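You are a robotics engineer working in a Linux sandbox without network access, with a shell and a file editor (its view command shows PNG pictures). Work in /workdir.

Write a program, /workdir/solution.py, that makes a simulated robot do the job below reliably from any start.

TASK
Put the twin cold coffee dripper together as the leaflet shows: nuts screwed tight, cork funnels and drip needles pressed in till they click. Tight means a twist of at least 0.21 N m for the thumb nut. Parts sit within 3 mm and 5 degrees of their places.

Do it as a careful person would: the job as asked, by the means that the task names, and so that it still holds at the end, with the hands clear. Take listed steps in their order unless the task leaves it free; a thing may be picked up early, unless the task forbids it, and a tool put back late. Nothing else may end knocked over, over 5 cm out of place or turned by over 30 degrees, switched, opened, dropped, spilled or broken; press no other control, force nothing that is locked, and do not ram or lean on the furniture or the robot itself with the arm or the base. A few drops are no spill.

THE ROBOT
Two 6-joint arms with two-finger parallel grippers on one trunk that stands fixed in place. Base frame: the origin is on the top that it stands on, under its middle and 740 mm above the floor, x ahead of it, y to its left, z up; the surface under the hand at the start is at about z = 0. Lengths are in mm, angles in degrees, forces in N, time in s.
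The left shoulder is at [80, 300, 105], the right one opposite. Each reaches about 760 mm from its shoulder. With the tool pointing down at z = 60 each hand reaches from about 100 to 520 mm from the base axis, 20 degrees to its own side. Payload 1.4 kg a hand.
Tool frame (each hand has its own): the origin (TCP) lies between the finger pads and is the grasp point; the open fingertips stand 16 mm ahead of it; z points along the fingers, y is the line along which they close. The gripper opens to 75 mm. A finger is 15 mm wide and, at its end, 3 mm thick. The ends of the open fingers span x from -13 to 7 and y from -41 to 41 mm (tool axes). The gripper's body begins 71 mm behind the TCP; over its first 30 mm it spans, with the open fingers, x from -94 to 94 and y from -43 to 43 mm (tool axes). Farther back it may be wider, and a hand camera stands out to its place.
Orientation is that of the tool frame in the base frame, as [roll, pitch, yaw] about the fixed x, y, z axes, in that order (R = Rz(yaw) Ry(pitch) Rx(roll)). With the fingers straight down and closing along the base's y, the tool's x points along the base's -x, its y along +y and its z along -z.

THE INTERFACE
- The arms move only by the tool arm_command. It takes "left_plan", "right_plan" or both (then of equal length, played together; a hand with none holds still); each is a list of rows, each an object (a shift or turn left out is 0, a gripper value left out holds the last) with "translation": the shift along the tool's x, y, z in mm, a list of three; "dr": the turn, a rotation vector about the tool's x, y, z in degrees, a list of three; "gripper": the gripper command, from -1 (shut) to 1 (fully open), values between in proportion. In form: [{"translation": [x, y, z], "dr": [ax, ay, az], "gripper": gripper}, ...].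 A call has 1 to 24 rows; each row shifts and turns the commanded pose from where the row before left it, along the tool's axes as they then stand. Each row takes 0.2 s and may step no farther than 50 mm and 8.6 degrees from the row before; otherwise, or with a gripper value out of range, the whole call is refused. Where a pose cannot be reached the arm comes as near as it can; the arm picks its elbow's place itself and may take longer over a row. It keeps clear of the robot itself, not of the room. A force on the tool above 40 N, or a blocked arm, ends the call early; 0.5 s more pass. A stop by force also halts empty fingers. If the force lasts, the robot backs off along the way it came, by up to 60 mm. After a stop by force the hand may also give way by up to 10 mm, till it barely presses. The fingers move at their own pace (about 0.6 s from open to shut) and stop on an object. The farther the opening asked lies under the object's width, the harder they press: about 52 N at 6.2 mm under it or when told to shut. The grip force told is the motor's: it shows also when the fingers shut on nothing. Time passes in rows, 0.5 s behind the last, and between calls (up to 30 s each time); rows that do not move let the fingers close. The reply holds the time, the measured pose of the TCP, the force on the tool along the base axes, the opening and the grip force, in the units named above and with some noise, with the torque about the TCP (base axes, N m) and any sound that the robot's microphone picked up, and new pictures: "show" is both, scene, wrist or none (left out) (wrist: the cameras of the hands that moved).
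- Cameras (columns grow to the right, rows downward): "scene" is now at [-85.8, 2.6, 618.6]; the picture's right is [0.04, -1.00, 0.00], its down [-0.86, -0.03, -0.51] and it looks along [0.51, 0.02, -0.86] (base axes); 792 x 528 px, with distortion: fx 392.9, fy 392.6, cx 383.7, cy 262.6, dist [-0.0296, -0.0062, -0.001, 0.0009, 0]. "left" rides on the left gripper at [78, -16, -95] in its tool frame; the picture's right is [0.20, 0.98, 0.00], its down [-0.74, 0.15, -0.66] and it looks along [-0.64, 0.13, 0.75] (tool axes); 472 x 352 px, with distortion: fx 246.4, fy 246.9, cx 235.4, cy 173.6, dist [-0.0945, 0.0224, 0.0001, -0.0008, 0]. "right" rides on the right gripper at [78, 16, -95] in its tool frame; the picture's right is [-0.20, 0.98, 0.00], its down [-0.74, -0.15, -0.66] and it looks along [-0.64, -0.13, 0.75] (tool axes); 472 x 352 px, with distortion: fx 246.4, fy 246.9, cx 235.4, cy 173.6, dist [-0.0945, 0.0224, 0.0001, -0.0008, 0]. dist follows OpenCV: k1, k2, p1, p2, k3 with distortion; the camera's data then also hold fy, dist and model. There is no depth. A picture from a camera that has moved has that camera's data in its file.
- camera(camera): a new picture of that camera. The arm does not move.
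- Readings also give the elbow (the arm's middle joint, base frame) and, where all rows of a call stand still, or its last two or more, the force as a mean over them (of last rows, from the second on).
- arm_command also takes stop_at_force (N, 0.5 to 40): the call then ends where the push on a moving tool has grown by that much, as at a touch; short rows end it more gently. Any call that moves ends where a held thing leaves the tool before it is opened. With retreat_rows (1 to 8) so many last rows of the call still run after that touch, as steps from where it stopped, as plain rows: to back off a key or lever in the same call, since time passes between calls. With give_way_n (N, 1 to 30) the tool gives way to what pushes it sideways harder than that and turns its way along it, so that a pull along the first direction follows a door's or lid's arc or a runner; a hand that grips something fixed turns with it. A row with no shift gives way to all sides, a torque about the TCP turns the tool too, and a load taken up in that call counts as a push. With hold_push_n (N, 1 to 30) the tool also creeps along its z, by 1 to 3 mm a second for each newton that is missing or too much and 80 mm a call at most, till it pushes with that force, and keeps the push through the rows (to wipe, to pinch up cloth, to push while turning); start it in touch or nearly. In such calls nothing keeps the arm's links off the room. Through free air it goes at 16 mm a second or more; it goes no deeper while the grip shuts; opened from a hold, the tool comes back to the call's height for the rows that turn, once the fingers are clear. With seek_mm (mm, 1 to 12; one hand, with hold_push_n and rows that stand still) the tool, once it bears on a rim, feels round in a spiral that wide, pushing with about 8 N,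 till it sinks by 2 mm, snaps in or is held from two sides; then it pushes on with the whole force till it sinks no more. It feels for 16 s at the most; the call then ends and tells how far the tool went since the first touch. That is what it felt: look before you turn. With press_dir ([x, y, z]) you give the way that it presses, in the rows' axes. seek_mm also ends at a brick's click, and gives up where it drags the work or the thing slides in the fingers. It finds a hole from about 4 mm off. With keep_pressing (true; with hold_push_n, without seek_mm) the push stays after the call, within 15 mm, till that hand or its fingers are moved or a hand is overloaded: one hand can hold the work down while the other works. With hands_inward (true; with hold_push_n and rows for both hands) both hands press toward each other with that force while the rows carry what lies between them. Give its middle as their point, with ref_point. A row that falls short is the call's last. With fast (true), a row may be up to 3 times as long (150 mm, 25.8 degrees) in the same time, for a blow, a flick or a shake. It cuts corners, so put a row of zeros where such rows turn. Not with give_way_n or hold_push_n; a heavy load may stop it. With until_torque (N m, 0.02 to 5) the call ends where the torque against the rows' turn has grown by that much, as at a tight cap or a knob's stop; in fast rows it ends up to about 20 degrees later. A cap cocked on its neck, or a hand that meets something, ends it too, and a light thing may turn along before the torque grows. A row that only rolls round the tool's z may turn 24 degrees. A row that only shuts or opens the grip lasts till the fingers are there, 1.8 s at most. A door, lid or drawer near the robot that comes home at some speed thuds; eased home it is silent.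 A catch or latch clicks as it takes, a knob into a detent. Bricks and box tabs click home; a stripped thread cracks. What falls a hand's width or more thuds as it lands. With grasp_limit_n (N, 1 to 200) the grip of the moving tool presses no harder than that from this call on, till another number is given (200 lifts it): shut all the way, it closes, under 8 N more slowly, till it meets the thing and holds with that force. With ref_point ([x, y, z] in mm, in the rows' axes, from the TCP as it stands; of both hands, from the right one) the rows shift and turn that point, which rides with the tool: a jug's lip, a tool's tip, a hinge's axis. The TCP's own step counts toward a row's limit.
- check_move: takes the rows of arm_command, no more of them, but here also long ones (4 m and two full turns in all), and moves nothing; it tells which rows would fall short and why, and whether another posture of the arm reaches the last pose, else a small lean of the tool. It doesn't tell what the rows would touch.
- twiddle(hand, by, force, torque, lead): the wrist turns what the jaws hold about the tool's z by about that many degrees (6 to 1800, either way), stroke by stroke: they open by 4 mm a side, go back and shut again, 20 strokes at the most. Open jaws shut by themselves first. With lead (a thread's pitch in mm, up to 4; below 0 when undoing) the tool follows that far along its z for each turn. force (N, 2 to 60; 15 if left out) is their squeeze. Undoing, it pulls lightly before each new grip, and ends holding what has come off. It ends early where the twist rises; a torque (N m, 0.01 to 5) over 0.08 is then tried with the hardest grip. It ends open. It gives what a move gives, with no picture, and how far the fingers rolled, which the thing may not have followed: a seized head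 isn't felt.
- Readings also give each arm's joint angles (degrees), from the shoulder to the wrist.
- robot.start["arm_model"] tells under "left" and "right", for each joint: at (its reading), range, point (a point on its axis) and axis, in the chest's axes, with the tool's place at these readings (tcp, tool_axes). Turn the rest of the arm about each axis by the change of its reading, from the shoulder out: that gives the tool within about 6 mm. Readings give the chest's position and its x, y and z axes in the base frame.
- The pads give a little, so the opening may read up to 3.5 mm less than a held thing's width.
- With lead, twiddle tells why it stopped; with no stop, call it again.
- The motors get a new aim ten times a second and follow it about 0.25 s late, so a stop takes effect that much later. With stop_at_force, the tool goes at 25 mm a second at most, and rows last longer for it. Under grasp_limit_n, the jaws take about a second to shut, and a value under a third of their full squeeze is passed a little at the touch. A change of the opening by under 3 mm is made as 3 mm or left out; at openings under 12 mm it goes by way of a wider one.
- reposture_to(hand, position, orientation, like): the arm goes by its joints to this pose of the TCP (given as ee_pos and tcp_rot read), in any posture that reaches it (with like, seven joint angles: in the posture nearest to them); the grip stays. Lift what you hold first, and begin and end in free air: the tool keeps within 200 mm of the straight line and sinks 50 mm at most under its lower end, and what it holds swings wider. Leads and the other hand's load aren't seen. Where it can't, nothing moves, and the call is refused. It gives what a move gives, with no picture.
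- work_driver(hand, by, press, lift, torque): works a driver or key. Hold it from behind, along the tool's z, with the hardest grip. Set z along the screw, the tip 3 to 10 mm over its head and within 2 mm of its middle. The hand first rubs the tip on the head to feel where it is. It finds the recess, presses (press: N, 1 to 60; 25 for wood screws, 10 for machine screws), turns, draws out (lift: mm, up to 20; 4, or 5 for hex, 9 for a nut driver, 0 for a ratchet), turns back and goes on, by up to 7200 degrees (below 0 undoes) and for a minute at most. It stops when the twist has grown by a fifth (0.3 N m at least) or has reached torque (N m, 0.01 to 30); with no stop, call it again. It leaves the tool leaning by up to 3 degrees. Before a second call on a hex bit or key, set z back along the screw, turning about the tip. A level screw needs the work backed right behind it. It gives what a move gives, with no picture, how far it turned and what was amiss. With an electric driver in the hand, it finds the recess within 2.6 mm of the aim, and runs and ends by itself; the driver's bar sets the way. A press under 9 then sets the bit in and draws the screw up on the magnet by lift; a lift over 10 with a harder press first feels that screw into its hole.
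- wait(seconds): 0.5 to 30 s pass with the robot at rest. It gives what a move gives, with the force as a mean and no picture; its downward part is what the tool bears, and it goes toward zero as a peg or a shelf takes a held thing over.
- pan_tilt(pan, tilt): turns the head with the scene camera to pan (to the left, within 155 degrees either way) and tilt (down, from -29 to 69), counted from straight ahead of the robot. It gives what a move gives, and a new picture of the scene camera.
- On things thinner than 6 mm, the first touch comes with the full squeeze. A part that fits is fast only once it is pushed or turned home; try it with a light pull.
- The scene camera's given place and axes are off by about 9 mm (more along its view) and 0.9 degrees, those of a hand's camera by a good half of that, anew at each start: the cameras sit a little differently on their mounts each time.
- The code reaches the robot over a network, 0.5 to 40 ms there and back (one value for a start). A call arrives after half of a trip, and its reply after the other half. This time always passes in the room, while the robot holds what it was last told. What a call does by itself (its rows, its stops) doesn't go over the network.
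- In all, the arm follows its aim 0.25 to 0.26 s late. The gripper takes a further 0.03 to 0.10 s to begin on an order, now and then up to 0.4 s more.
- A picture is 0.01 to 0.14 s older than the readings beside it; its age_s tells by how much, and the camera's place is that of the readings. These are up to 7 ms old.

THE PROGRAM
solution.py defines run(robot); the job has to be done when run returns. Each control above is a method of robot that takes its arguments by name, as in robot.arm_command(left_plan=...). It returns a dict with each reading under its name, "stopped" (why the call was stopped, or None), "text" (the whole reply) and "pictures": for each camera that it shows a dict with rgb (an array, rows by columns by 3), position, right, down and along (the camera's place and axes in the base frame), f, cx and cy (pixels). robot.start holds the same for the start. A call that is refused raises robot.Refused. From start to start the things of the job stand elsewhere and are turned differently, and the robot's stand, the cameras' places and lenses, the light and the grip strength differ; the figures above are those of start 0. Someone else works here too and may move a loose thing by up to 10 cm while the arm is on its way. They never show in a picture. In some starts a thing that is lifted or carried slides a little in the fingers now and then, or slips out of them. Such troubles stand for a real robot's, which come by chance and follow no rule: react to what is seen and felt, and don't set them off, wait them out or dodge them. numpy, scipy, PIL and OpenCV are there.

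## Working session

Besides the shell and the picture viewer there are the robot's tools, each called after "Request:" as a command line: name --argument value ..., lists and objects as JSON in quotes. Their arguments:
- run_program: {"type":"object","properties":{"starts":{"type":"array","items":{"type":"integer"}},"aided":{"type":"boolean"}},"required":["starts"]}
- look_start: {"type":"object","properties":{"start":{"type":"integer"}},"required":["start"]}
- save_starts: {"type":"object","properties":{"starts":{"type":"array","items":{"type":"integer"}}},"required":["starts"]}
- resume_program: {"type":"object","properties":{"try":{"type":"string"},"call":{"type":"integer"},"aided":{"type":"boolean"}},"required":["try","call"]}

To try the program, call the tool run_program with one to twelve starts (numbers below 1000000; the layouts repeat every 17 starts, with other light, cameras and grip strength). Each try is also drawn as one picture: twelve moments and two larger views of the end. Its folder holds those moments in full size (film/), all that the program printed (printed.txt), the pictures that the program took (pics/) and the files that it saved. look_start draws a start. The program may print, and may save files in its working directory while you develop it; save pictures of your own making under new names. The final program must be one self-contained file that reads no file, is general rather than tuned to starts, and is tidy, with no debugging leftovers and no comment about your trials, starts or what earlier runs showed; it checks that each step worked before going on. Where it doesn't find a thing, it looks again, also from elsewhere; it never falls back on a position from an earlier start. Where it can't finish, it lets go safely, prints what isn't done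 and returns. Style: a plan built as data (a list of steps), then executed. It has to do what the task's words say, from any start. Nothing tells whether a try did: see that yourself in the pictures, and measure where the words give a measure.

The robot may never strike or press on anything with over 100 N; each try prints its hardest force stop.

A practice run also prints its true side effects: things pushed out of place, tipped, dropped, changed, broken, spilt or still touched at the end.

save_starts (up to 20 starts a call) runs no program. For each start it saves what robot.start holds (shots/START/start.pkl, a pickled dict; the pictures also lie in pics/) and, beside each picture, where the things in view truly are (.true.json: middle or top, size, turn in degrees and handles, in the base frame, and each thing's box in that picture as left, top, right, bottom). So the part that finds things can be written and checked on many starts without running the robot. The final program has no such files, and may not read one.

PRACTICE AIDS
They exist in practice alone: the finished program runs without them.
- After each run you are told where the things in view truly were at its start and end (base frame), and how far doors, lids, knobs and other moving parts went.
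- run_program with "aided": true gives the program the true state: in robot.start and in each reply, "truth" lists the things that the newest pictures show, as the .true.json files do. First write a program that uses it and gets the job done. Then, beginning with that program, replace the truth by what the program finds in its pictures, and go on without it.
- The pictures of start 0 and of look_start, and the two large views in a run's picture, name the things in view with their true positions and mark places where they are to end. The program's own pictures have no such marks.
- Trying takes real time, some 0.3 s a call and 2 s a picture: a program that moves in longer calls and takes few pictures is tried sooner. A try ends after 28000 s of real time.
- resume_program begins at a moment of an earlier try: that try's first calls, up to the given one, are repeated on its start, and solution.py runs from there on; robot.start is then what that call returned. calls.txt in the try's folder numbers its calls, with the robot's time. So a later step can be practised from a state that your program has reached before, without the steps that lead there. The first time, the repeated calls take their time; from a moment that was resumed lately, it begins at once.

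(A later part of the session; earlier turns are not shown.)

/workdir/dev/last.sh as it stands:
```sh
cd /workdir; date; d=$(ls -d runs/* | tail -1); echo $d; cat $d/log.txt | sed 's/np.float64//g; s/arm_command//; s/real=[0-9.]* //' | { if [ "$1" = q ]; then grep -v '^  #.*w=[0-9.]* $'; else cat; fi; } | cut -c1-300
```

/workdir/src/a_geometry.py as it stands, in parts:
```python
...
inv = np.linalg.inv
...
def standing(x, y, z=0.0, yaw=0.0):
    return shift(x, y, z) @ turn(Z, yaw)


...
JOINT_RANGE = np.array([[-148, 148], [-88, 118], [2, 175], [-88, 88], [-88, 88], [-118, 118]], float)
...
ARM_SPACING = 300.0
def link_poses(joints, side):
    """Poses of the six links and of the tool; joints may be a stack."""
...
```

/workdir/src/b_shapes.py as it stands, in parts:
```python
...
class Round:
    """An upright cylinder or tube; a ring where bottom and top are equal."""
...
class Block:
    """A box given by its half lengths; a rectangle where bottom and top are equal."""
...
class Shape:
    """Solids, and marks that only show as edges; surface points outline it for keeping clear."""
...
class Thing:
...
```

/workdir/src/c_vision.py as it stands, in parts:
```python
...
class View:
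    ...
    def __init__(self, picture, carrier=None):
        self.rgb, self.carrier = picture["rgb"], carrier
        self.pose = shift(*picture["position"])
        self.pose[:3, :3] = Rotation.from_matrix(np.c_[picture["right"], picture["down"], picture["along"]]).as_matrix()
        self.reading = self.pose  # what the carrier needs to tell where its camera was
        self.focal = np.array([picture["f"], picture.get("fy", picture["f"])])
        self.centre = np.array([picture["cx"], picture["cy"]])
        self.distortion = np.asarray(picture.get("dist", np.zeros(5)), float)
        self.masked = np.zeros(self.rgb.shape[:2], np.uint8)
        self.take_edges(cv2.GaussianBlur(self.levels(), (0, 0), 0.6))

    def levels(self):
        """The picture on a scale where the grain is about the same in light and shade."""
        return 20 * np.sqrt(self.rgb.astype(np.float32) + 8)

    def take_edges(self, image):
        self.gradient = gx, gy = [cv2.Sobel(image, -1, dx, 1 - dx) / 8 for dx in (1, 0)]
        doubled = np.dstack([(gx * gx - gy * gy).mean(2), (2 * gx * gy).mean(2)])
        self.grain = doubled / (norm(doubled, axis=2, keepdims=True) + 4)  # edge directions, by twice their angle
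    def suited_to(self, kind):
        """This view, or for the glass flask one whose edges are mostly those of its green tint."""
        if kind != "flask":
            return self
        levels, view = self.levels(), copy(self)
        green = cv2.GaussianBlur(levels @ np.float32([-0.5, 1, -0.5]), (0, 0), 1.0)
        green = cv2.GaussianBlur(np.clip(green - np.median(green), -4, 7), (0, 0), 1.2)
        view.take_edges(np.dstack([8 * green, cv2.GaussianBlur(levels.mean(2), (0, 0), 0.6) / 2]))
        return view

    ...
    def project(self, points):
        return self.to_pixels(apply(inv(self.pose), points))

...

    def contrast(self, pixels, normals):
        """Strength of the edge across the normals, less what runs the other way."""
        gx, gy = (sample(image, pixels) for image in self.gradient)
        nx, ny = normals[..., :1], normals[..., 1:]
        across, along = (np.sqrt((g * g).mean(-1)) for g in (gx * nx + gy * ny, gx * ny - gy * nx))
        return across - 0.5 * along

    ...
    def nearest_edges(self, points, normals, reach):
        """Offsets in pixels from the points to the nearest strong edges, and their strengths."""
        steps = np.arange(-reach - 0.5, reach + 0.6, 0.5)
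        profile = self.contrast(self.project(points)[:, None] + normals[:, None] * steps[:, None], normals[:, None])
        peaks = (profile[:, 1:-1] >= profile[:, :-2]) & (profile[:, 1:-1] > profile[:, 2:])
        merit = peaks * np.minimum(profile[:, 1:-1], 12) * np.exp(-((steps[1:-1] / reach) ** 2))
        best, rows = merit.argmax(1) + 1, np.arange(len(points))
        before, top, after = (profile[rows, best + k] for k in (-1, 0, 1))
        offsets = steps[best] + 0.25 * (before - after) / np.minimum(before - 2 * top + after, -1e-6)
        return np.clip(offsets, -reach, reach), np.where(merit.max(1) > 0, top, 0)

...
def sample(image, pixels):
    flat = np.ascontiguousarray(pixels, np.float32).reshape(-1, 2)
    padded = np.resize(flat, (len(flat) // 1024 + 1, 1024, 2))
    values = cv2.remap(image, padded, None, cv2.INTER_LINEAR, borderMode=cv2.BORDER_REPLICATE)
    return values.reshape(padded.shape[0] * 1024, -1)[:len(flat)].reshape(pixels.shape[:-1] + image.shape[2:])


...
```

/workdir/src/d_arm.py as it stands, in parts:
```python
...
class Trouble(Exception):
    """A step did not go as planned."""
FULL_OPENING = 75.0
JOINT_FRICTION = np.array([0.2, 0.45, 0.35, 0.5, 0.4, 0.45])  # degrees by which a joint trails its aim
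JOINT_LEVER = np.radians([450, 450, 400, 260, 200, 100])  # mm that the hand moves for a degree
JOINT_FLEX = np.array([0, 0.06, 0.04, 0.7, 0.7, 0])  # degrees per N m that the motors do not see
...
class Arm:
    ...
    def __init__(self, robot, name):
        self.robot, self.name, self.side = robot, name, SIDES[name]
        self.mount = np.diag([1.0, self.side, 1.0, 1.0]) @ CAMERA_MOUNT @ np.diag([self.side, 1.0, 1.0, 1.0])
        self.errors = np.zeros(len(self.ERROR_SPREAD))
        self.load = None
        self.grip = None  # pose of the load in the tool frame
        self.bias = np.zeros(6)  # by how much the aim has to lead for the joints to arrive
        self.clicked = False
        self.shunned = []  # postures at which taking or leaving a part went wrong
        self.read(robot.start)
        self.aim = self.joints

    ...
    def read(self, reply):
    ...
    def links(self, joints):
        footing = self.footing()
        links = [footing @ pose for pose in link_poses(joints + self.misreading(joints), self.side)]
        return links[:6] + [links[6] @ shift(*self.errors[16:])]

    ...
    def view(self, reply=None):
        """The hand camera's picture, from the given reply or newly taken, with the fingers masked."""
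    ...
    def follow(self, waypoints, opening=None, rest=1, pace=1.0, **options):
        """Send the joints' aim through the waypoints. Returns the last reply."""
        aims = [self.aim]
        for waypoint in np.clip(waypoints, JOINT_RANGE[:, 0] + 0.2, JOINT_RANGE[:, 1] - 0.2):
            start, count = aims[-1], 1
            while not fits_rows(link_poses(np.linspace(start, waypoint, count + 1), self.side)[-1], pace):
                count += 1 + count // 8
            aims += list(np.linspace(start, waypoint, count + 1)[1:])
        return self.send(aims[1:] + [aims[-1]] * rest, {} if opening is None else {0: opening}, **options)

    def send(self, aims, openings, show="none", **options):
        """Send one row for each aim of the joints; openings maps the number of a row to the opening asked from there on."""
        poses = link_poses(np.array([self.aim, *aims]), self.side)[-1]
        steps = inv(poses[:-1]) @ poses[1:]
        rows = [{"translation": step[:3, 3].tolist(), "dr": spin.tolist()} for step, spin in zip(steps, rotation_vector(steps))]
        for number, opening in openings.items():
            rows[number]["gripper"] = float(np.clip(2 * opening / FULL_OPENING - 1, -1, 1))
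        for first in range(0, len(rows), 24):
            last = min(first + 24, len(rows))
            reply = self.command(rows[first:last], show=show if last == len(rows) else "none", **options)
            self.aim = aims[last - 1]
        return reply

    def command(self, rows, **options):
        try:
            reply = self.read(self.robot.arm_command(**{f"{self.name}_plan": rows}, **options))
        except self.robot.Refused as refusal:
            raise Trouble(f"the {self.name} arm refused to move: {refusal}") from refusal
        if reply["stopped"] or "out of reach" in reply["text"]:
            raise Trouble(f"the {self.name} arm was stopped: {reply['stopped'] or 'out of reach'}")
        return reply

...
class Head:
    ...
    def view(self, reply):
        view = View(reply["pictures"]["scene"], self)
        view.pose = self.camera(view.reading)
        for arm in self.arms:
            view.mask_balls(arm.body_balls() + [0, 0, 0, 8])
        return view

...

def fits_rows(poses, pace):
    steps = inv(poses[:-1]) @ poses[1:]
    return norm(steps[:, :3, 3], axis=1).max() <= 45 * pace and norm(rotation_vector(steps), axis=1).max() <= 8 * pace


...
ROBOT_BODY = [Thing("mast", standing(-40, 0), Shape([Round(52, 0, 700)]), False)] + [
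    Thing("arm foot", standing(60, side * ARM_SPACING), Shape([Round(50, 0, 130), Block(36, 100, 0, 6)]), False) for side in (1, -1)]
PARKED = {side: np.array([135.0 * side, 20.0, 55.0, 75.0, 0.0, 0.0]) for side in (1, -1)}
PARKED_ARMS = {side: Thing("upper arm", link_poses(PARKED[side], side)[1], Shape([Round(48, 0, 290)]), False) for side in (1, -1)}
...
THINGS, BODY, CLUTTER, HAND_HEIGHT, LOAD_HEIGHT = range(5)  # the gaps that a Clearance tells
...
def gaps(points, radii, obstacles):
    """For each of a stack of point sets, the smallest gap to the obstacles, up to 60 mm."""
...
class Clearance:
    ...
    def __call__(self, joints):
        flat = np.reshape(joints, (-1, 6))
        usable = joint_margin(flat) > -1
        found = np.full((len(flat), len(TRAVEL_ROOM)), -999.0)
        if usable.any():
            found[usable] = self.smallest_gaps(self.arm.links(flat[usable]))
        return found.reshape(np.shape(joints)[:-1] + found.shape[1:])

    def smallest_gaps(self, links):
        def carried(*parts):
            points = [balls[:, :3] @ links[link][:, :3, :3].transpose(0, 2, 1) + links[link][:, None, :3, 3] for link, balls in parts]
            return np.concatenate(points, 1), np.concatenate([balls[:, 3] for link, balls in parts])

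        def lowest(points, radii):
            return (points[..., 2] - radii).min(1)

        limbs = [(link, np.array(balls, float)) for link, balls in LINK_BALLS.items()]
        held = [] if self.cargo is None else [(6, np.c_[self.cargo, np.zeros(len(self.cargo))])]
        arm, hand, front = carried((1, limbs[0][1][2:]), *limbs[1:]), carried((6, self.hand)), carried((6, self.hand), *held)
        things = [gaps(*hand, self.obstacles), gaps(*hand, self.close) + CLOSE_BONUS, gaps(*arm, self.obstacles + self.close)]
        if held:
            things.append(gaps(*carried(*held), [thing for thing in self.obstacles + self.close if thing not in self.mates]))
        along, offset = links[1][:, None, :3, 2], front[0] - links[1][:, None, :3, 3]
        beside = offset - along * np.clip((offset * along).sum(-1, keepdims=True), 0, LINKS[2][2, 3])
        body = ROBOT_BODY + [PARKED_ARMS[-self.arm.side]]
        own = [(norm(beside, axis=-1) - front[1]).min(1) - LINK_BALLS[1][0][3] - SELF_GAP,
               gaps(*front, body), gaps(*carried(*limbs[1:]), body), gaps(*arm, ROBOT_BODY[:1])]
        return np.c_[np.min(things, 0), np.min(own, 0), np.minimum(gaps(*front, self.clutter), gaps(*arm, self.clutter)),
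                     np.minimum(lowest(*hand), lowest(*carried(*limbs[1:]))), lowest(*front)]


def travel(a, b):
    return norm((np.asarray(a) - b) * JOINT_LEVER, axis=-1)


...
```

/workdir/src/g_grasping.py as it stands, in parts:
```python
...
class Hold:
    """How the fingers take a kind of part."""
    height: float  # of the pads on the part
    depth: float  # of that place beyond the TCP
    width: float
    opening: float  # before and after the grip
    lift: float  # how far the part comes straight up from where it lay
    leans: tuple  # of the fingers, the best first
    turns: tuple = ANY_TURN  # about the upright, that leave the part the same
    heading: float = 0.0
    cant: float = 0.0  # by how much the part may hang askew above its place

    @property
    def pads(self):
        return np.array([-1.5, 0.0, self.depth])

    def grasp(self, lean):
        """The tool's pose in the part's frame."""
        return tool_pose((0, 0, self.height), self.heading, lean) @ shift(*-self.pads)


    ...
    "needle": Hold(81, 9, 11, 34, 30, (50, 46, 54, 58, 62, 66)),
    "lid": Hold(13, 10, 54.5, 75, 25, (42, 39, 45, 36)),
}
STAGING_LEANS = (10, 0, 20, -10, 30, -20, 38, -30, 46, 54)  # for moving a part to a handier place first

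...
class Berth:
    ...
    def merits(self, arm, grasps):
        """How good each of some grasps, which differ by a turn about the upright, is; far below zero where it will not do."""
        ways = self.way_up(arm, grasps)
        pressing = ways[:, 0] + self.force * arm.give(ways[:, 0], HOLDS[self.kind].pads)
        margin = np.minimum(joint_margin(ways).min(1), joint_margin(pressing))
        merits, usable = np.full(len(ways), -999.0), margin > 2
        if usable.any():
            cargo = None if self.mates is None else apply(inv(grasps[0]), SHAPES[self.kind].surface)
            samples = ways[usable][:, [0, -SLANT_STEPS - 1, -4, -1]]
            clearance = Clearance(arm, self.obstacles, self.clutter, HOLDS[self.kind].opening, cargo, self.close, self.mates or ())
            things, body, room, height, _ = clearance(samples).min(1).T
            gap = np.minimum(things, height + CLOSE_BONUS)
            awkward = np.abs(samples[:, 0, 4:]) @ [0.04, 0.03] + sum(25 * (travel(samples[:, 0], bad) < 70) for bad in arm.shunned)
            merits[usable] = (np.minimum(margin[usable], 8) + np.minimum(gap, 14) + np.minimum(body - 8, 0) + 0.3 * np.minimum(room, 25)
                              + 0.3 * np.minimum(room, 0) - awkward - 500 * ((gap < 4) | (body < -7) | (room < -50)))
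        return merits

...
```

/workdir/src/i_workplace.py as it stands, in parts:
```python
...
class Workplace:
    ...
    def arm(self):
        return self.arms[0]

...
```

```bash
cd /workdir; cat > dev/pecks.py <<'E'
import sys,glob,re
kind=sys.argv[2]
for f in sorted(sum([glob.glob(f'/workdir/runs/{p}*/log.txt') for p in sys.argv[1].split(',')],[])):
    T=open(f).read()
    for blk in T.split('STEP ')[1:]:
        name=blk.split(' state')[0]
        if not name.startswith('fit') or kind not in name: continue
        print(f.split('/')[-2],name,[l for l in blk.splitlines() if l.startswith('bring')][-1:] )
        for g in blk.split('\ngoal')[1:]:
            L=g.splitlines();out=[re.sub(r'\s+',' ',L[0].split(']')[0])+']']
            po=[l for l in L if l.startswith('poise')]
            out.append(f'p{len(po)}'+re.sub(r'\s+',' ',po[-1][5:]) if po else '')
            for l in L:
                if l.startswith('shove'): out.append('s'+'@'.join(l.split()[1:]))
                if l.startswith('lower'): out.append('L'+re.sub(r'\s+',' ',l[5:].split(']')[0])+']'+l.split()[-1])
            print('    ',' '.join(out))
E
python3 dev/pecks.py 039 leg; python3 dev/pecks.py 039 shelf
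```

```text
039_start1 fit the left leg ['bring 27.26 0.07']
      [0. 0. 0.] p3 [-0.1 -0.81 0.91] L [ 0.93 -0.12 11.07 -0.1 -0.18 0.11]12.5 L [ 0.42 -0.35 0.06 -0.1 -0.18 0.11]3.0
039_start1 fit the right leg ['bring 26.71 0.07']
      [0. 0. 0.] p2 [ 0.12 -0.76 0.85] s5@14.23 s9@13.75 s13@13.01 L [-3.23 1.34 12.74 0.13 0.53 -0.28]12.5
      [-0.81 0.74 0. ] p4 [ 0.05 -0.87 0.09] s5@14.34 s9@13.84 s13@13.69 L [-2.78 0.36 12.8 0.01 0.31 -0.23]12.5
      [ 0.14 -1.55 0. ] p4 [ 0.73 -0.3 -0.11] s5@12.69 L [ 1.14 1.76 -1.91 1.04 0.32 0.08]12.5 L [ 0.57 0.9 -1.93 1.04 0.32 0.08]3.0
039_start3 fit the left leg ['bring 26.97 0.23']
      [0. 0. 0.] p4 [-0.02 -0.38 0.3 ] s5@13.13 L [ 0.07 0.3 9.79 0.21 -0. -0.08]12.5 L [ 1.37 -0.12 1.56 0.29 -0.2 -0.12]3.0
039_start3 fit the right leg ['bring 27.61 -0.03']
      [0. 0. 0.] p5 [0.56 0.8 2.91] L [ 1.51 -1.13 11.77 -0.34 -0.66 -0. ]12.5 L [ 1.03 -0.72 -0.43 -0.34 -0.56 -0. ]3.0
039_start6 fit the left leg ['bring 27.38 -0.03']
      [0. 0. 0.] p2 [-0.54 -0.32 -0.65] s5@16.02 s9@15.11 s13@14.24 L [-4.36 0.19 13.51 0.32 0.59 0.69]12.5
      [-0.81 0.74 0. ] p2 [ 0.36 0.67 -0.48] s5@16.02 s9@14.93 s13@14.26 L [-3.66 0.24 13.51 0.29 0.44 0.35]12.5
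      [ 0.14 -1.55 0. ] p2 [0.42 0.62 0.89] s5@15.9 s9@14.77 s13@14.08 L [-4.26 1.22 13.33 0.44 0.44 0.51]12.5
      [1.16 1.51 0. ] p1 [-0.2 -0.24 0.96] s5@14.77 s9@14.17 s13@13.18 L [-3.79 -0.12 12.62 0.44 0.49 0.44]12.5
      [-2.17 -0.38 0. ] p4 [ 0.01 -0.22 -0.74] s5@15.42 s9@14.62 s13@13.63 L [-3.7 0.98 12.71 0.31 0.35 0.25]12.5
      [ 2.08 -1.32 0. ] p3 [ 0.14 -0.86 0.59] s5@14.91 s9@14.02 s13@13.12 L [-4.61 0.47 12.21 0.02 0.77 0.52]12.5 s5@13.78 s9@12.78 s13@11.46 L [ 4.5 0.6 10.35 0.68 -1.16 0.93]3.0
      [-0.7 2.6 0. ] p5 [ 0.66 -0.92 0.56] L [ 2.1 -2.35 12.3 -0.29 -0.68 -0.32]12.5 L [ 1.5 -1.7 0.83 0.04 -0.76 -0.28]3.0
039_start6 fit the right leg ['bring 28.47 -0.03']
      [0. 0. 0.] p2 [-0.66 -0.08 0.44] s5@14.63 s9@13.93 s13@13.45 L [-5.11 1.17 12.54 0.05 0.56 -0.22]12.5 s5@13.26 s9@12.37 s13@11.57 L [ 4.03 -1.04 8.39 -0.11 -1.42 -0.59]3.0
      [-0.81 0.74 0. ] p2 [-0.47 0.75 -1.98] s5@16.86 s9@15.6 s13@15.01 L [-3.19 1.02 13.55 -0.15 0.17 -0.28]12.5
      [ 0.14 -1.55 0. ] p5 [ 0.09 0.08 -0.45] s5@14.93 s9@14.04 s13@13.36 L [-3.46 0.05 11.85 -0.23 0.72 -0.15]12.5 s5@13.46 s9@12.26 s13@10.97 L [ 5.14 0.52 7.22 -0.1 -0.96 0.22]3.0
      [1.16 1.51 0. ] p2 [-0.41 -0.02 -0.87] s5@14.03 L [ 0.02 -1.53 7.85 -0.37 0.54 -0.3 ]12.5 L [ 1.49 -0.94 1.39 -0.41 0.04 -0.27]3.0
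039_start7 fit the left leg ['bring 28.24 -0.15']
      [0. 0. 0.] p2 [ 0.56 -0.7 0.04] s5@14.73 s9@14.04 s13@13.56 L [-3.58 -1.21 12.62 -0.25 0.41 -0.14]12.5
      [-0.81 0.74 0. ] p1 [-0.08 -0.07 1.31] s5@14.49 s9@13.81 s13@12.93 L [-2.84 -2.11 12.38 -0.16 0.44 -0.19]12.5 s5@13.1 s9@12.42 s13@11.12 L [ 5.94 -0.66 9.7 -0.18 -1.73 -0.04]3.0
      [ 0.14 -1.55 0. ] p2 [0.61 0.57 0.56] s5@15.57 s9@14.68 s13@14.08 L [-3.56 0.29 13.24 -0.14 0.2 0.09]12.5
      [1.16 1.51 0. ] p3 [-0.84 0.18 -0.47] s5@15.14 s9@14.27 s13@13.77 L [-4.21 -1.34 12.82 -0.2 0.41 -0.18]12.5
      [-2.17 -0.38 0. ] p2 [ 0.43 -0.07 0.17] s5@15.23 s9@14.54 s13@13.46 L [-3.03 -0.7 12.61 -0.14 0.21 -0.03]12.5
      [ 2.08 -1.32 0. ] p2 [-0.05 -0.24 0.89] s5@14.9 s9@14.44 s13@13.45 L [-3.59 -0.62 12.7 -0.34 0.29 0.05]12.5
      [-0.7 2.6 0. ] p2 [ 0.15 0.03 -0.99] s5@15.92 s9@15.04 s13@14.03 L [ 0.26 -0.46 12.88 -0.11 -0.45 0.1 ]12.5
039_start7 fit the left leg ['bring 27.52 -0.14']
      [0. 0. 0.] p3 [-0.66 0.14 -1.1 ] s5@15.25 s9@14.64 s13@13.79 L [-3.27 -0.49 12.83 -0.27 0.22 0.11]12.5
      [-0.81 0.74 0. ] p1 [ 0.18 -0.24 1.44] s5@14.72 s9@14.15 s13@13.33 L [-4.53 -0.82 12.22 -0.22 0.33 -0.03]12.5 s5@13.88 s9@12.88 s13@11.89 L [ 5.57 -1.36 9.39 -0.15 -1.75 -0.13]3.0
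      [ 0.14 -1.55 0. ] p2 [-0.36 -0.61 0.72] s5@12.88 L [-0.1 0.14 12.21 0.16 -0.15 0.2 ]12.5 s5@11.6 s9@10.79 s13@9.69 L [ 4.09 -0.66 5.71 0.11 -1.23 0.2 ]3.0
      [1.16 1.51 0. ] p2 [ 0.03 -0.24 -0.12] L [ 1.74 -0.4 12.37 -0.15 -0.49 0.02]12.5 L [ 0.72 -0.13 0.48 -0.22 -0.39 -0.05]3.0
039_start7 fit the right leg ['bring 26.73 -0.15']
      [0. 0. 0.] p5 [-0.35 0.01 0.67] s5@14.07 s9@13.18 L [-2.81 -0.05 12.41 -0.2 0.31 -0.18]12.5 s5@13.68 s9@12.68 s13@12.19 L [-1.75 -0.24 11.3 -0.98 -0.25 -0.45]3.0
      [-0.81 0.74 0. ] p2 [-0.27 0.18 1.57] s5@13.57 s9@12.69 L [-2.31 0.09 11.71 -0.23 0.36 -0.11]12.5 s5@13.08 s9@12.29 s13@11.18 L [ 1.37 -0.82 9.81 -1.03 -0.8 -0.4 ]3.0
      [ 0.14 -1.55 0. ] p3 [ 0.03 -0.09 -0.51] L [-0.56 0.69 12.2 0.22 -0.01 -0.09]12.5 s5@12.09 s9@11.11 s13@10.4 L [-1.61 0.03 9.5 -0.47 -0.27 -0.3 ]3.0
      [1.16 1.51 0. ] p3 [ 0.17 -0.63 0.76] L [ 0.06 0.1 12.06 -0.03 0.06 0.03]12.5 s5@11.56 s9@10.86 s13@10.07 L [-0.57 -0.73 8.68 -0.81 -0.29 -0.44]3.0
      [-2.17 -0.38 0. ] p1 [-0.48 -0.67 -3.09] s5@16.31 s9@15.41 s13@14.52 L [-3.78 0.01 13.6 -0.22 0.86 -0.52]12.5
      [ 2.08 -1.32 0. ] p2 [ 0.69 -0.19 1.24] s5@13.74 L [-0.88 1.6 1.11 0.68 0.82 0.11]12.5 L [ 0.68 0.63 -0.05 0.1 0.04 0.19]3.0
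039_start1 fit the shelf ['bring 25.96 -89.93']
      [0. 0. 0.] p4 [-0.19 -0.44 -0.64] s4@27.07 L [ 0.18 1.19 26.76 0.01 -1.22 -0.06]22.5
      [-0.81 0.74 0. ] p1 [0.18 0.68 1.52] L [ 0.27 0.68 17.33 0.39 0.05 0.25]22.5 L [ 0.39 -2.13 0.12 -0.17 -0.15 -0.2 ]3.0
039_start3 fit the shelf ['bring 21.06 -90.03']
      [0. 0. 0.] p2 [ 0.59 -0.23 -0.47] L [ 1.27 -0.19 16.97 0.08 0.47 0.06]22.5 L [-0.15 0.71 2.53 0.06 -0.63 0.19]3.0
039_start6 fit the shelf ['bring 23.02 89.97']
      [0. 0. 0.] p1 [-0.01 -0.4 -1.34] s4@23.66 L [ 0.57 4.12 22.45 1.56 -0.27 0.13]22.5 L [ 1.07 -0.72 2.78 -0.24 -0.47 0.16]3.0
039_start7 fit the shelf ['bring 26.38 -90.15']
      [0. 0. 0.] p2 [-0.85 0.28 0.34] s4@26.72 L [-0.03 -0.67 25.96 -0.06 -0.52 0.06]22.5
      [-0.81 0.74 0. ] p2 [-0.37 -0.8 -1.21] s4@28.54 L [-0.46 -0.22 28.05 -0.25 -0.97 -0.03]22.5
      [ 0.14 -1.55 0. ] p2 [-0.37 0.29 -0.22] s4@26.91 L [-0.39 0.85 26.51 -0.04 -0.67 -0. ]22.5
      [1.16 1.51 0. ] p2 [ 0.03 -0.78 -0.31] s4@29.31 L [-0.05 0.89 28.91 -0.33 -1.14 -0.04]22.5
      [-2.17 -0.38 0. ] p2 [ 0.43 0.15 -0.52] s4@29.18 L [-0.52 0.14 28.63 -0.25 -1.25 0.03]22.5
      [ 2.08 -1.32 0. ] p1 [-0.74 0.44 2.37] s4@26.72 L [-1.24 0.25 26.3 -0.07 -0.95 0.13]22.5
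      [-0.7 2.6 0. ] p1 [-0.34 -0.18 -2.79] L [-0.06 -0.57 17.99 0.38 0.38 0.16]22.5 L [ 0.75 -0.98 1.44 -0.16 -0.4 0.03]3.0
```

```bash
cd /workdir; for s in 3 6; do grep -h "^twist\|^stroke" runs/039_start$s/log.txt | sed 's/  */ /g' | awk '{ if ($1=="stroke" || $2>1750 || $2<300) print }' | cut -c1-150; done | head -120; cat dev/x1.py
```

```text
stroke left 77.99 22.0 90.0 140.0
twist 140.0 0.03 [ 0.35 0.3 -0.29 0.24 0.16 0.64] [0.02, 0.05, 0.09]
twist 280.0 -0.01 [ 0.12 0.07 -0.4 0.69 -0.35 0.49] [-0.04, -0.07, 0.05]
twist 1772.0 -0.04 [ 0.17 -0.02 0.01 0.14 0.2 0.26] [0.04, 0.03, 0.04]
twist 1818.0 0.02 [ 0.5 0.34 -0.39 0.63 0.18 0.62] [0.05, -0.03, 0.05]
twist 1864.0 0.02 [ 0.31 -0.36 0.62 -0.62 0.76 0.58] [0.03, 0.08, 0.04]
twist 1910.0 0.03 [0.5 0.17 0.06 0.05 0.66 0.67] [0.05, 0.06, 0.05]
twist 1956.0 0.03 [0.36 0.12 0.05 0.27 0.02 0.64] [-0.01, -0.07, 0.06]
twist 2002.0 0.0 [ 0.31 -0.41 0.75 -0.78 0.68 0.5 ] [-0.03, 0.12, 0.07]
twist 2048.0 -0.01 [0.24 0.22 0.04 0.02 0.33 0.43] [0.01, 0.06, 0.09]
twist 2094.0 0.02 [ 0.47 0.63 -0.47 0.6 0.14 0.59] [0.1, -0.02, 0.07]
twist 2140.0 -0.03 [ 0.27 -0.7 0.67 -0.73 0.62 0.35] [0.06, 0.07, 0.04]
twist 2186.0 0.2 [ 0.38 -0.08 -0.07 0.27 0.56 1.62] [0.01, 0.0, 0.19]
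twist 2198.0 0.33 [ 0.02 0.19 -0.4 0.83 0.13 2.4 ] [0.07, -0.06, 0.36]
stroke left 77.14 22.0 50.0 140.0
twist 140.0 -0.05 [ 0.23 0.42 -0.67 0.7 -0.59 0.16] [-0.11, -0.08, 0.05]
twist 280.0 -0.04 [ 0.26 0.18 0.05 0.37 -1.08 0.08] [0.02, -0.02, 0.09]
twist 1772.0 0.04 [ 0.57 0.41 -0.69 1.08 0.2 0.57] [-0.02, 0.06, 0.05]
twist 1818.0 0.03 [ 0.56 0.68 -0.97 1.16 -0.51 0.51] [-0.08, 0.01, 0.06]
twist 1864.0 -0.04 [ 0.28 0.44 -0.65 1.11 0.52 -0.09] [0.07, 0.08, 0.04]
twist 1910.0 0.03 [ 0.53 0.63 -0.95 1.49 0.03 0.49] [-0.06, 0.1, 0.08]
twist 1956.0 0.02 [ 0.68 0.85 -1.22 1.41 -0.55 0.42] [-0.1, -0.01, 0.05]
twist 2002.0 -0.01 [ 0.47 0.2 -0.43 0.61 0.82 0.28] [0.07, 0.12, 0.0]
twist 2048.0 0.05 [ 0.55 0.44 -0.79 1.16 0.23 0.64] [-0.05, 0.03, 0.07]
twist 2094.0 0.01 [ 0.66 0.64 -0.96 1.15 -0.31 0.4 ] [-0.12, -0.04, 0.02]
twist 2140.0 0.07 [ 0.53 0.09 -0.43 0.73 0.83 0.7 ] [-0.05, 0.06, 0.06]
twist 2152.0 0.09 [ 0.46 -0.06 -0.21 0.62 0.59 0.83] [-0.07, 0.08, 0.07]
twist 2164.0 0.16 [ 0.54 -0.39 0.14 0.43 0.6 1.23] [-0.12, 0.09, 0.15]
twist 2176.0 0.27 [ 0.61 -0.09 -0.25 0.85 0.63 1.9 ] [0.09, 0.11, 0.29]
twist 2188.0 0.25 [ 0.58 0.49 -1.02 1.51 0.35 1.73] [-0.17, 0.03, 0.23]
stroke right 78.43 22.0 100.0 140.0
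twist 140.0 0.04 [ 0.33 0.52 -0.86 1.02 0.37 0.68] [0.07, 0.04, 0.03]
twist 280.0 -0.02 [ 0.32 0.61 -0.9 1.35 0.05 0.46] [0.08, 0.01, 0.06]
twist 1772.0 0.04 [ 0.14 1.17 -1.3 1.33 0.62 0.52] [0.05, 0.04, 0.1]
twist 1818.0 0.04 [ 0.15 1.37 -1.73 1.94 0.02 0.48] [0.03, -0.06, 0.05]
twist 1864.0 -0.0 [ 0.07 0.26 -0.28 0.17 0.65 0.25] [0.0, 0.08, 0.08]
twist 1910.0 0.0 [ 0.12 0.89 -1.16 1.27 0.38 0.28] [0.02, -0.08, 0.07]
twist 1956.0 0.01 [ 0.16 1.36 -1.78 1.87 -0.03 0.35] [0.05, -0.08, 0.04]
twist 2002.0 0.01 [ 0.11 0.39 -0.37 0.33 0.7 0.33] [0.01, 0.05, 0.05]
twist 2048.0 -0.0 [ 0.09 1.05 -1.18 1.22 0.33 0.27] [0.04, -0.08, 0.03]
twist 2094.0 -0.03 [ 0.06 1.55 -1.96 1.91 -0.24 0.11] [0.06, -0.09, 0.06]
twist 2140.0 -0.02 [-0.06 0.38 -0.53 0.48 0.5 0.19] [0.04, 0.07, 0.05]
twist 2186.0 0.28 [ 0.04 0.84 -1.21 1.5 0.78 1.86] [0.1, -0.1, 0.28]
twist 2198.0 0.46 [-0.07 1.03 -1.48 1.95 0.6 2.93] [0.19, -0.2, 0.6]
stroke right 78.43 22.0 100.0 140.0
twist 2244.0 0.31 [ 0.06 -0.47 0.31 -0.13 0.58 2.23] [-0.24, 0.08, 0.3]
stroke right 78.7 22.0 60.0 140.0
twist 140.0 0.02 [ 0.27 0.87 -0.12 0.48 -0.95 0.59] [0.0, 0.11, 0.07]
twist 280.0 -0.02 [ 0.34 0.74 -1.12 1.5 -0.78 0.42] [0.03, -0.02, 0.02]
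twist 1772.0 -0.05 [ 0.04 0.3 0.15 0.64 -0.75 -0.06] [0.15, 0.02, 0.07]
twist 1818.0 -0.05 [-0.03 0.41 0.07 0.39 -1.51 -0.09] [0.08, -0.1, 0.05]
twist 1864.0 -0.06 [-0.28 -0.15 0.8 -0.34 -0.37 0.02] [0.0, 0.09, 0.06]
twist 1910.0 -0.04 [-0.15 0.57 -0.01 0.47 -0.88 -0.16] [0.15, 0.02, 0.07]
twist 1956.0 -0.05 [ 0.15 0.39 0.17 0.16 -1.02 -0.08] [0.01, -0.04, 0.07]
twist 2002.0 -0.06 [-0.27 -0.66 1.46 -0.65 -0.26 -0.03] [0.03, -0.05, 0.04]
twist 2048.0 -0.04 [-0.12 0.26 0.41 0.38 -0.84 0.14] [0.14, 0.04, 0.05]
twist 2094.0 -0.03 [ 0.18 0.42 0.15 0.31 -1.18 0.19] [0.02, -0.01, 0.06]
twist 2140.0 -0.03 [-0.03 -0.4 1.25 -0.82 0.01 0.21] [0.08, -0.02, 0.05]
twist 2186.0 0.1 [ 0.25 0.61 0.1 0.39 -0.15 0.94] [0.23, 0.07, 0.24]
twist 2198.0 0.13 [ 0.28 0.61 0.14 0.44 -0.23 1.13] [0.21, 0.04, 0.18]
twist 2210.0 0.18 [ 0.27 0.5 0.26 0.4 -0.44 1.39] [0.12, -0.01, 0.21]
twist 2222.0 0.18 [ 0.21 0.28 0.47 0.25 -0.62 1.4 ] [0.26, -0.12, 0.28]
twist 2234.0 0.24 [ 0.22 0.23 0.53 0.22 -0.78 1.74] [0.08, -0.07, 0.29]
twist 2246.0 0.44 [-0.35 -0.38 1.42 -1.6 -0.04 2.88] [0.11, 0.14, 0.57]
arm=job.arm;spin,view=job.bring(job.seat_berth(step));goal=job.locate_seat(view,step)@spin@turn(Z,-.7)
W=lambda: difference(arm.load.pose,goal,arm.load.foot).round(1)
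def out():
    h=job.height_over(goal);job.steer([raised(goal,x) for x in np.arange(h+4,31,6)],rest=1,show='wrist')
    v=arm.view(arm.reply);t=copy(arm.load);fr=arm.tool()@shift(*HOLDS['leg'].pads);x,_=align(v,[t],[],fr,[1,.5,1,.5,3,.5],search=True)
    if abs(x[4])>1.2: LOG.say('X pivot',x);arm.grip=inv(arm.tool())@t.pose
def shove(g):
    q=arm.joints_for(job.holding(raised(g,14)));gv=arm.give(q,arm.grip[:3,3]);r=[]
    for F in (5,9,13):
        if job.height_over(goal)<10: break
        arm.follow([q+arm.bias+F*gv],rest=0);r.append(round(job.height_over(goal),1))
    return r
corner=np.array([-28,8,0.]);ahead=np.sign(corner)
def P(g,h,tx,ty,d): return g@nudge(np.r_[d*ahead+(16+h)*UP,np.cross(UP,ahead)*[tx,ty,0]],corner)
for off in ((0,0),(2,0),(-2,0),(0,2),(0,-2),(1.5,1.5),(-1.5,-1.5)):
    g=shift(*off)@goal
    job.peck(g,16);w=W();LOG.say('X P ',off,w,shove(g));out()
    job.tip_in(g,16,4);w=W();LOG.say('X T ',off,w,shove(g));out()
    job.poise(P(g,5.5,6,7,-3),1.3);job.steer([P(g,0,6,7,-3),P(g,-7,6,7,-3),P(g,-8,6,7,3),P(g,-9,6,7,10)]);w0=apply(inv(goal)@arm.load.pose,corner)-corner
    job.steer([P(g,-11,0,7,9),P(g,-12,0,4,7),P(g,-13,0,0,3)]);w=W();LOG.say('X T2',off,w0.round(1),w,shove(g));out()
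```

```bash
cd /workdir; cp -r src /tmp/src_ctx7; python3 - <<'E'
import re
def sub(f,a,b,n=1):
    s=open(f).read();assert s.count(a)>=1,(f,a);assert n!=1 or s.count(a)==1,(f,a,s.count(a));open(f,'w').write(s.replace(a,b))
V='src/c_vision.py'
sub(V,'''        self.take_edges(cv2.GaussianBlur(self.levels(), (0, 0), 0.6))

    def levels(self):
        """The picture on a scale where the grain is about the same in light and shade."""
        return 20 * np.sqrt(self.rgb.astype(np.float32) + 8)

    def take_edges(self, image):
        self.gradient = gx, gy = [cv2.Sobel(image, -1, dx, 1 - dx) / 8 for dx in (1, 0)]
''','''        image = cv2.GaussianBlur(self.rgb.astype(np.float32), (0, 0), 0.6)
        self.take_edges(image, 10 / np.sqrt(cv2.GaussianBlur(image, (0, 0), 1.5) + 8))

    def take_edges(self, image, gain):
        """The gain evens out the picture's grain between light and shade."""
        self.gradient, self.gain = [cv2.Sobel(image, -1, dx, 1 - dx) / 8 for dx in (1, 0)], gain
        gx, gy = (gradient * gain for gradient in self.gradient)
''')
sub(V,"levels, view = self.levels(), copy(self)","levels, view = 20 * np.sqrt(self.rgb.astype(np.float32) + 8), copy(self)")
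sub(V,'''        view.take_edges(np.dstack([8 * green, cv2.GaussianBlur(levels.mean(2), (0, 0), 0.6) / 2]))
''','''        image = np.dstack([8 * green, cv2.GaussianBlur(levels.mean(2), (0, 0), 0.6) / 2])
        view.take_edges(image, np.ones_like(image))
''')
sub(V,'''    def contrast(self, pixels, normals):
        """Strength of the edge across the normals, less what runs the other way."""
        gx, gy = (sample(image, pixels) for image in self.gradient)
        nx, ny = normals[..., :1], normals[..., 1:]
''','''    def contrast(self, pixels, normals, steps):
        """Strength of the edge across the normals at some steps along them, less what runs the other way."""
        pixels, normals = pixels[:, None], normals[:, None]
        gx, gy = (sample(image, pixels + normals * steps[:, None]) * sample(self.gain, pixels) for image in self.gradient)
        nx, ny = normals[..., :1], normals[..., 1:]
''')
sub(V,"profile = self.contrast(self.project(points)[:, None] + normals[:, None] * steps[:, None], normals[:, None])","profile = self.contrast(self.project(points), normals, steps)")

A='src/d_arm.py'
sub(A,"self.shunned = []  # postures at which taking or leaving a part went wrong","self.shunned = []  # postures at which something went wrong")
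sub(A,"JOINT_FRICTION = np.array([0.2, 0.45, 0.35, 0.5, 0.4, 0.45])  # degrees by which a joint trails its aim\n","")
sub(A,"        for waypoint in np.clip(waypoints, JOINT_RANGE[:, 0] + 0.2, JOINT_RANGE[:, 1] - 0.2):","        for waypoint in within_range(waypoints):")
sub(A,'''        poses = link_poses(np.array([self.aim, *aims]), self.side)[-1]
        steps = inv(poses[:-1])''','''        aims = within_range(aims)
        poses = link_poses(np.array([self.aim, *aims]), self.side)[-1]
        steps = inv(poses[:-1])''')
sub(A,'''        if reply["stopped"] or "out of reach" in reply["text"]:
            raise Trouble(f"the {self.name} arm was stopped: {reply['stopped'] or 'out of reach'}")
''','''        if "out of reach" in reply["text"]:
            self.shunned.append(self.joints)
            raise Trouble(f"the {self.name} arm fell short")
        if reply["stopped"]:
            raise Trouble(f"the {self.name} arm was {reply['stopped']}")
''')
sub(A,'''def fits_rows(poses, pace):''','''def within_range(joints):
    return np.clip(joints, JOINT_RANGE[:, 0] + 0.3, JOINT_RANGE[:, 1] - 0.3)


def fits_rows(poses, pace):''')
sub(A,'''PARKED = {side''','''KEEP_OUT = [Thing("mast", standing(-20, 0), Shape([Round(60, 0, 700)]), False)] + [  # the body as the robot guards it
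    Thing("arm foot", standing(66, side * ARM_SPACING), Shape([Round(56, 0, 110), Block(40, 115, 0, 55)]), False) for side in (1, -1)]
PARKED = {side''')
sub(A,'''            found[usable] = self.smallest_gaps(self.arm.links(flat[usable]))
''','''            found[usable] = self.smallest_gaps(self.arm.links(flat[usable]))
        for posture in self.arm.shunned:
            found[:, BODY] = np.fmin(found[:, BODY], travel(flat, posture) / 2 - 15)
''')
sub(A,"body = ROBOT_BODY + [PARKED_ARMS[-self.arm.side]]","body = KEEP_OUT + [PARKED_ARMS[-self.arm.side]]")
sub(A,"gaps(*arm, ROBOT_BODY[:1])]","gaps(*arm, KEEP_OUT[:1])]")
G='src/g_grasping.py'
sub(G,''' @ [0.04, 0.03] + sum(25 * (travel(samples[:, 0], bad) < 70) for bad in arm.shunned)''',''' @ [0.04, 0.03]''')
sub(G,"np.minimum(body - 8, 0)","0.5 * np.minimum(body - 20, 0)")
sub(G,'''    cant: float = 0.0  # by how much the part may hang askew above its place

    @property
    def pads(self):
        return np.array([-1.5, 0.0, self.depth])
''','''    cant: float = 0.0  # by how much the part may hang askew above its place
    aside: float = -1.5  # of that place along the tool's x

    @property
    def pads(self):
        return np.array([self.aside, 0.0, self.depth])
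''')
sub(G,'''    "lid": Hold(13, 10, 54.5, 75, 25, (42, 39, 45, 36)),
''','''    "lid": Hold(13, 10, 54.5, 75, 25, (42, 39, 45, 36)),
    "cork's top": Hold(15, 16.5, 26, 26, 18, (10, 4, 16, 22, 28), aside=4.5),  # the fingertips stand on it
''')
E
grep -n "loose" src/*.py | head; grep -n "JOINT_FRICTION\|\.levels" src/*.py dev/t5.py dev/t6.py; cat dev/t5.py | head -40
```

```text
src/b_shapes.py:120:    loose: bool = True
src/d_arm.py:285:TRAVEL_ROOM = np.array([28.0, 22.0, 28.0, 112.0, 112.0])  # high enough to pass over any loose part
src/f_survey.py:192:        """Add the loose things that a view shows and that are not known yet."""
exec(open('/workdir/dev/data.py').read())
for s in map(int,sys.argv[1:]):
    log,T,y0=load(s);rb=Fake(log[0][2]);arms={h:Arm(rb,h) for h in SIDES};head=Head(rb,list(arms.values()));t0=time.time()
    for a in arms.values(): assert a.find_camera_mount(rb.start)
    W=World();SV=[];V={h:[] for h in arms}
    for n,k,o in log[1:]:
        if 'left_ee_pos' in o:
            for a in arms.values(): a.read(o)
        if n in('camera','pan_tilt'): SV.append(head.view(o))
        elif n=='arm_command':
            for h in o.get('pictures',{}): V[h].append(arms[h].view(o))
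    v=SV[0];ok=W.find_fixtures(v);fit_together([v],W.things,[head],(3,2,1.5));W.find_missing(v);fit_together([v],W.things,[head],(3,2,1.5))
    ag=[]
    for h,a in arms.items():
        done=[]
        for w in V[h][:3]:
            w.pose=a.camera(w.reading);tg=W.base.foot+[0,0,20]
            locate_camera(w,W.things,tg,[9,9,6,1.5,1.5,1.5] if done else [26,26,14,4,4,4]);ag.append(overall_agreement(w,W.things))
            if ag[-1]>.3: done.append(w);calibrate(a,done)
        a.done=done
    VV=[v]+sum([a.done for a in arms.values()],[])
    fit_together(VV,W.things,[head,*arms.values()],(4,3,2,2,1.5,1.5))
    pickle.dump(dict(arms={h:(a.errors,a.mount) for h,a in arms.items()},head=head.errors,things=[(t.kind,t.pose) for t in W.things]),open(f'/workdir/dev/surv{s}.pkl','wb'))
    arms,head,TT,V=calibrated(s);F=[t for t in TT if t.kind not in LOOSE_KINDS]
    VV=[V[0]]+[x for h in arms for x in [y for y in V if y.carrier is arms[h]][:3]];C=[x.colours(TT) for x in VV];rows=[]
    for kind in LOOSE_KINDS:
        H=[]
        for x,c in zip(VV,C):
            for sc,t in find(x,c,kind,[np.eye(4)],lambda p:W.near_base(p)&vacant(p,F+ROBOT_BODY,12),F):
                if sc>.25 and all(norm(t.foot-u.foot)>10 for u in H): H.append(t)
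        SS=[(x.suited_to(kind),likeness(c,kind)) for x,c in zip(VV,C)]
        for t in H:
            true=any(u.kind==kind and norm(u.foot-t.foot)<8 for u in TT)
            cr=[refit(x,ti,copy(t),[u for u in TT if norm(u.foot-t.foot)>25],2) for x,ti in SS]
            rows.append((kind,true,t.foot[:2]-[0,y0],cr,[norm(x.eye-t.foot) for x in VV]))
    pickle.dump(rows,open(f'/workdir/dev/hints{s}.pkl','wb'));print(s,ok,W.missing(),np.array(ag),time.time()-t0,flush=True)
```

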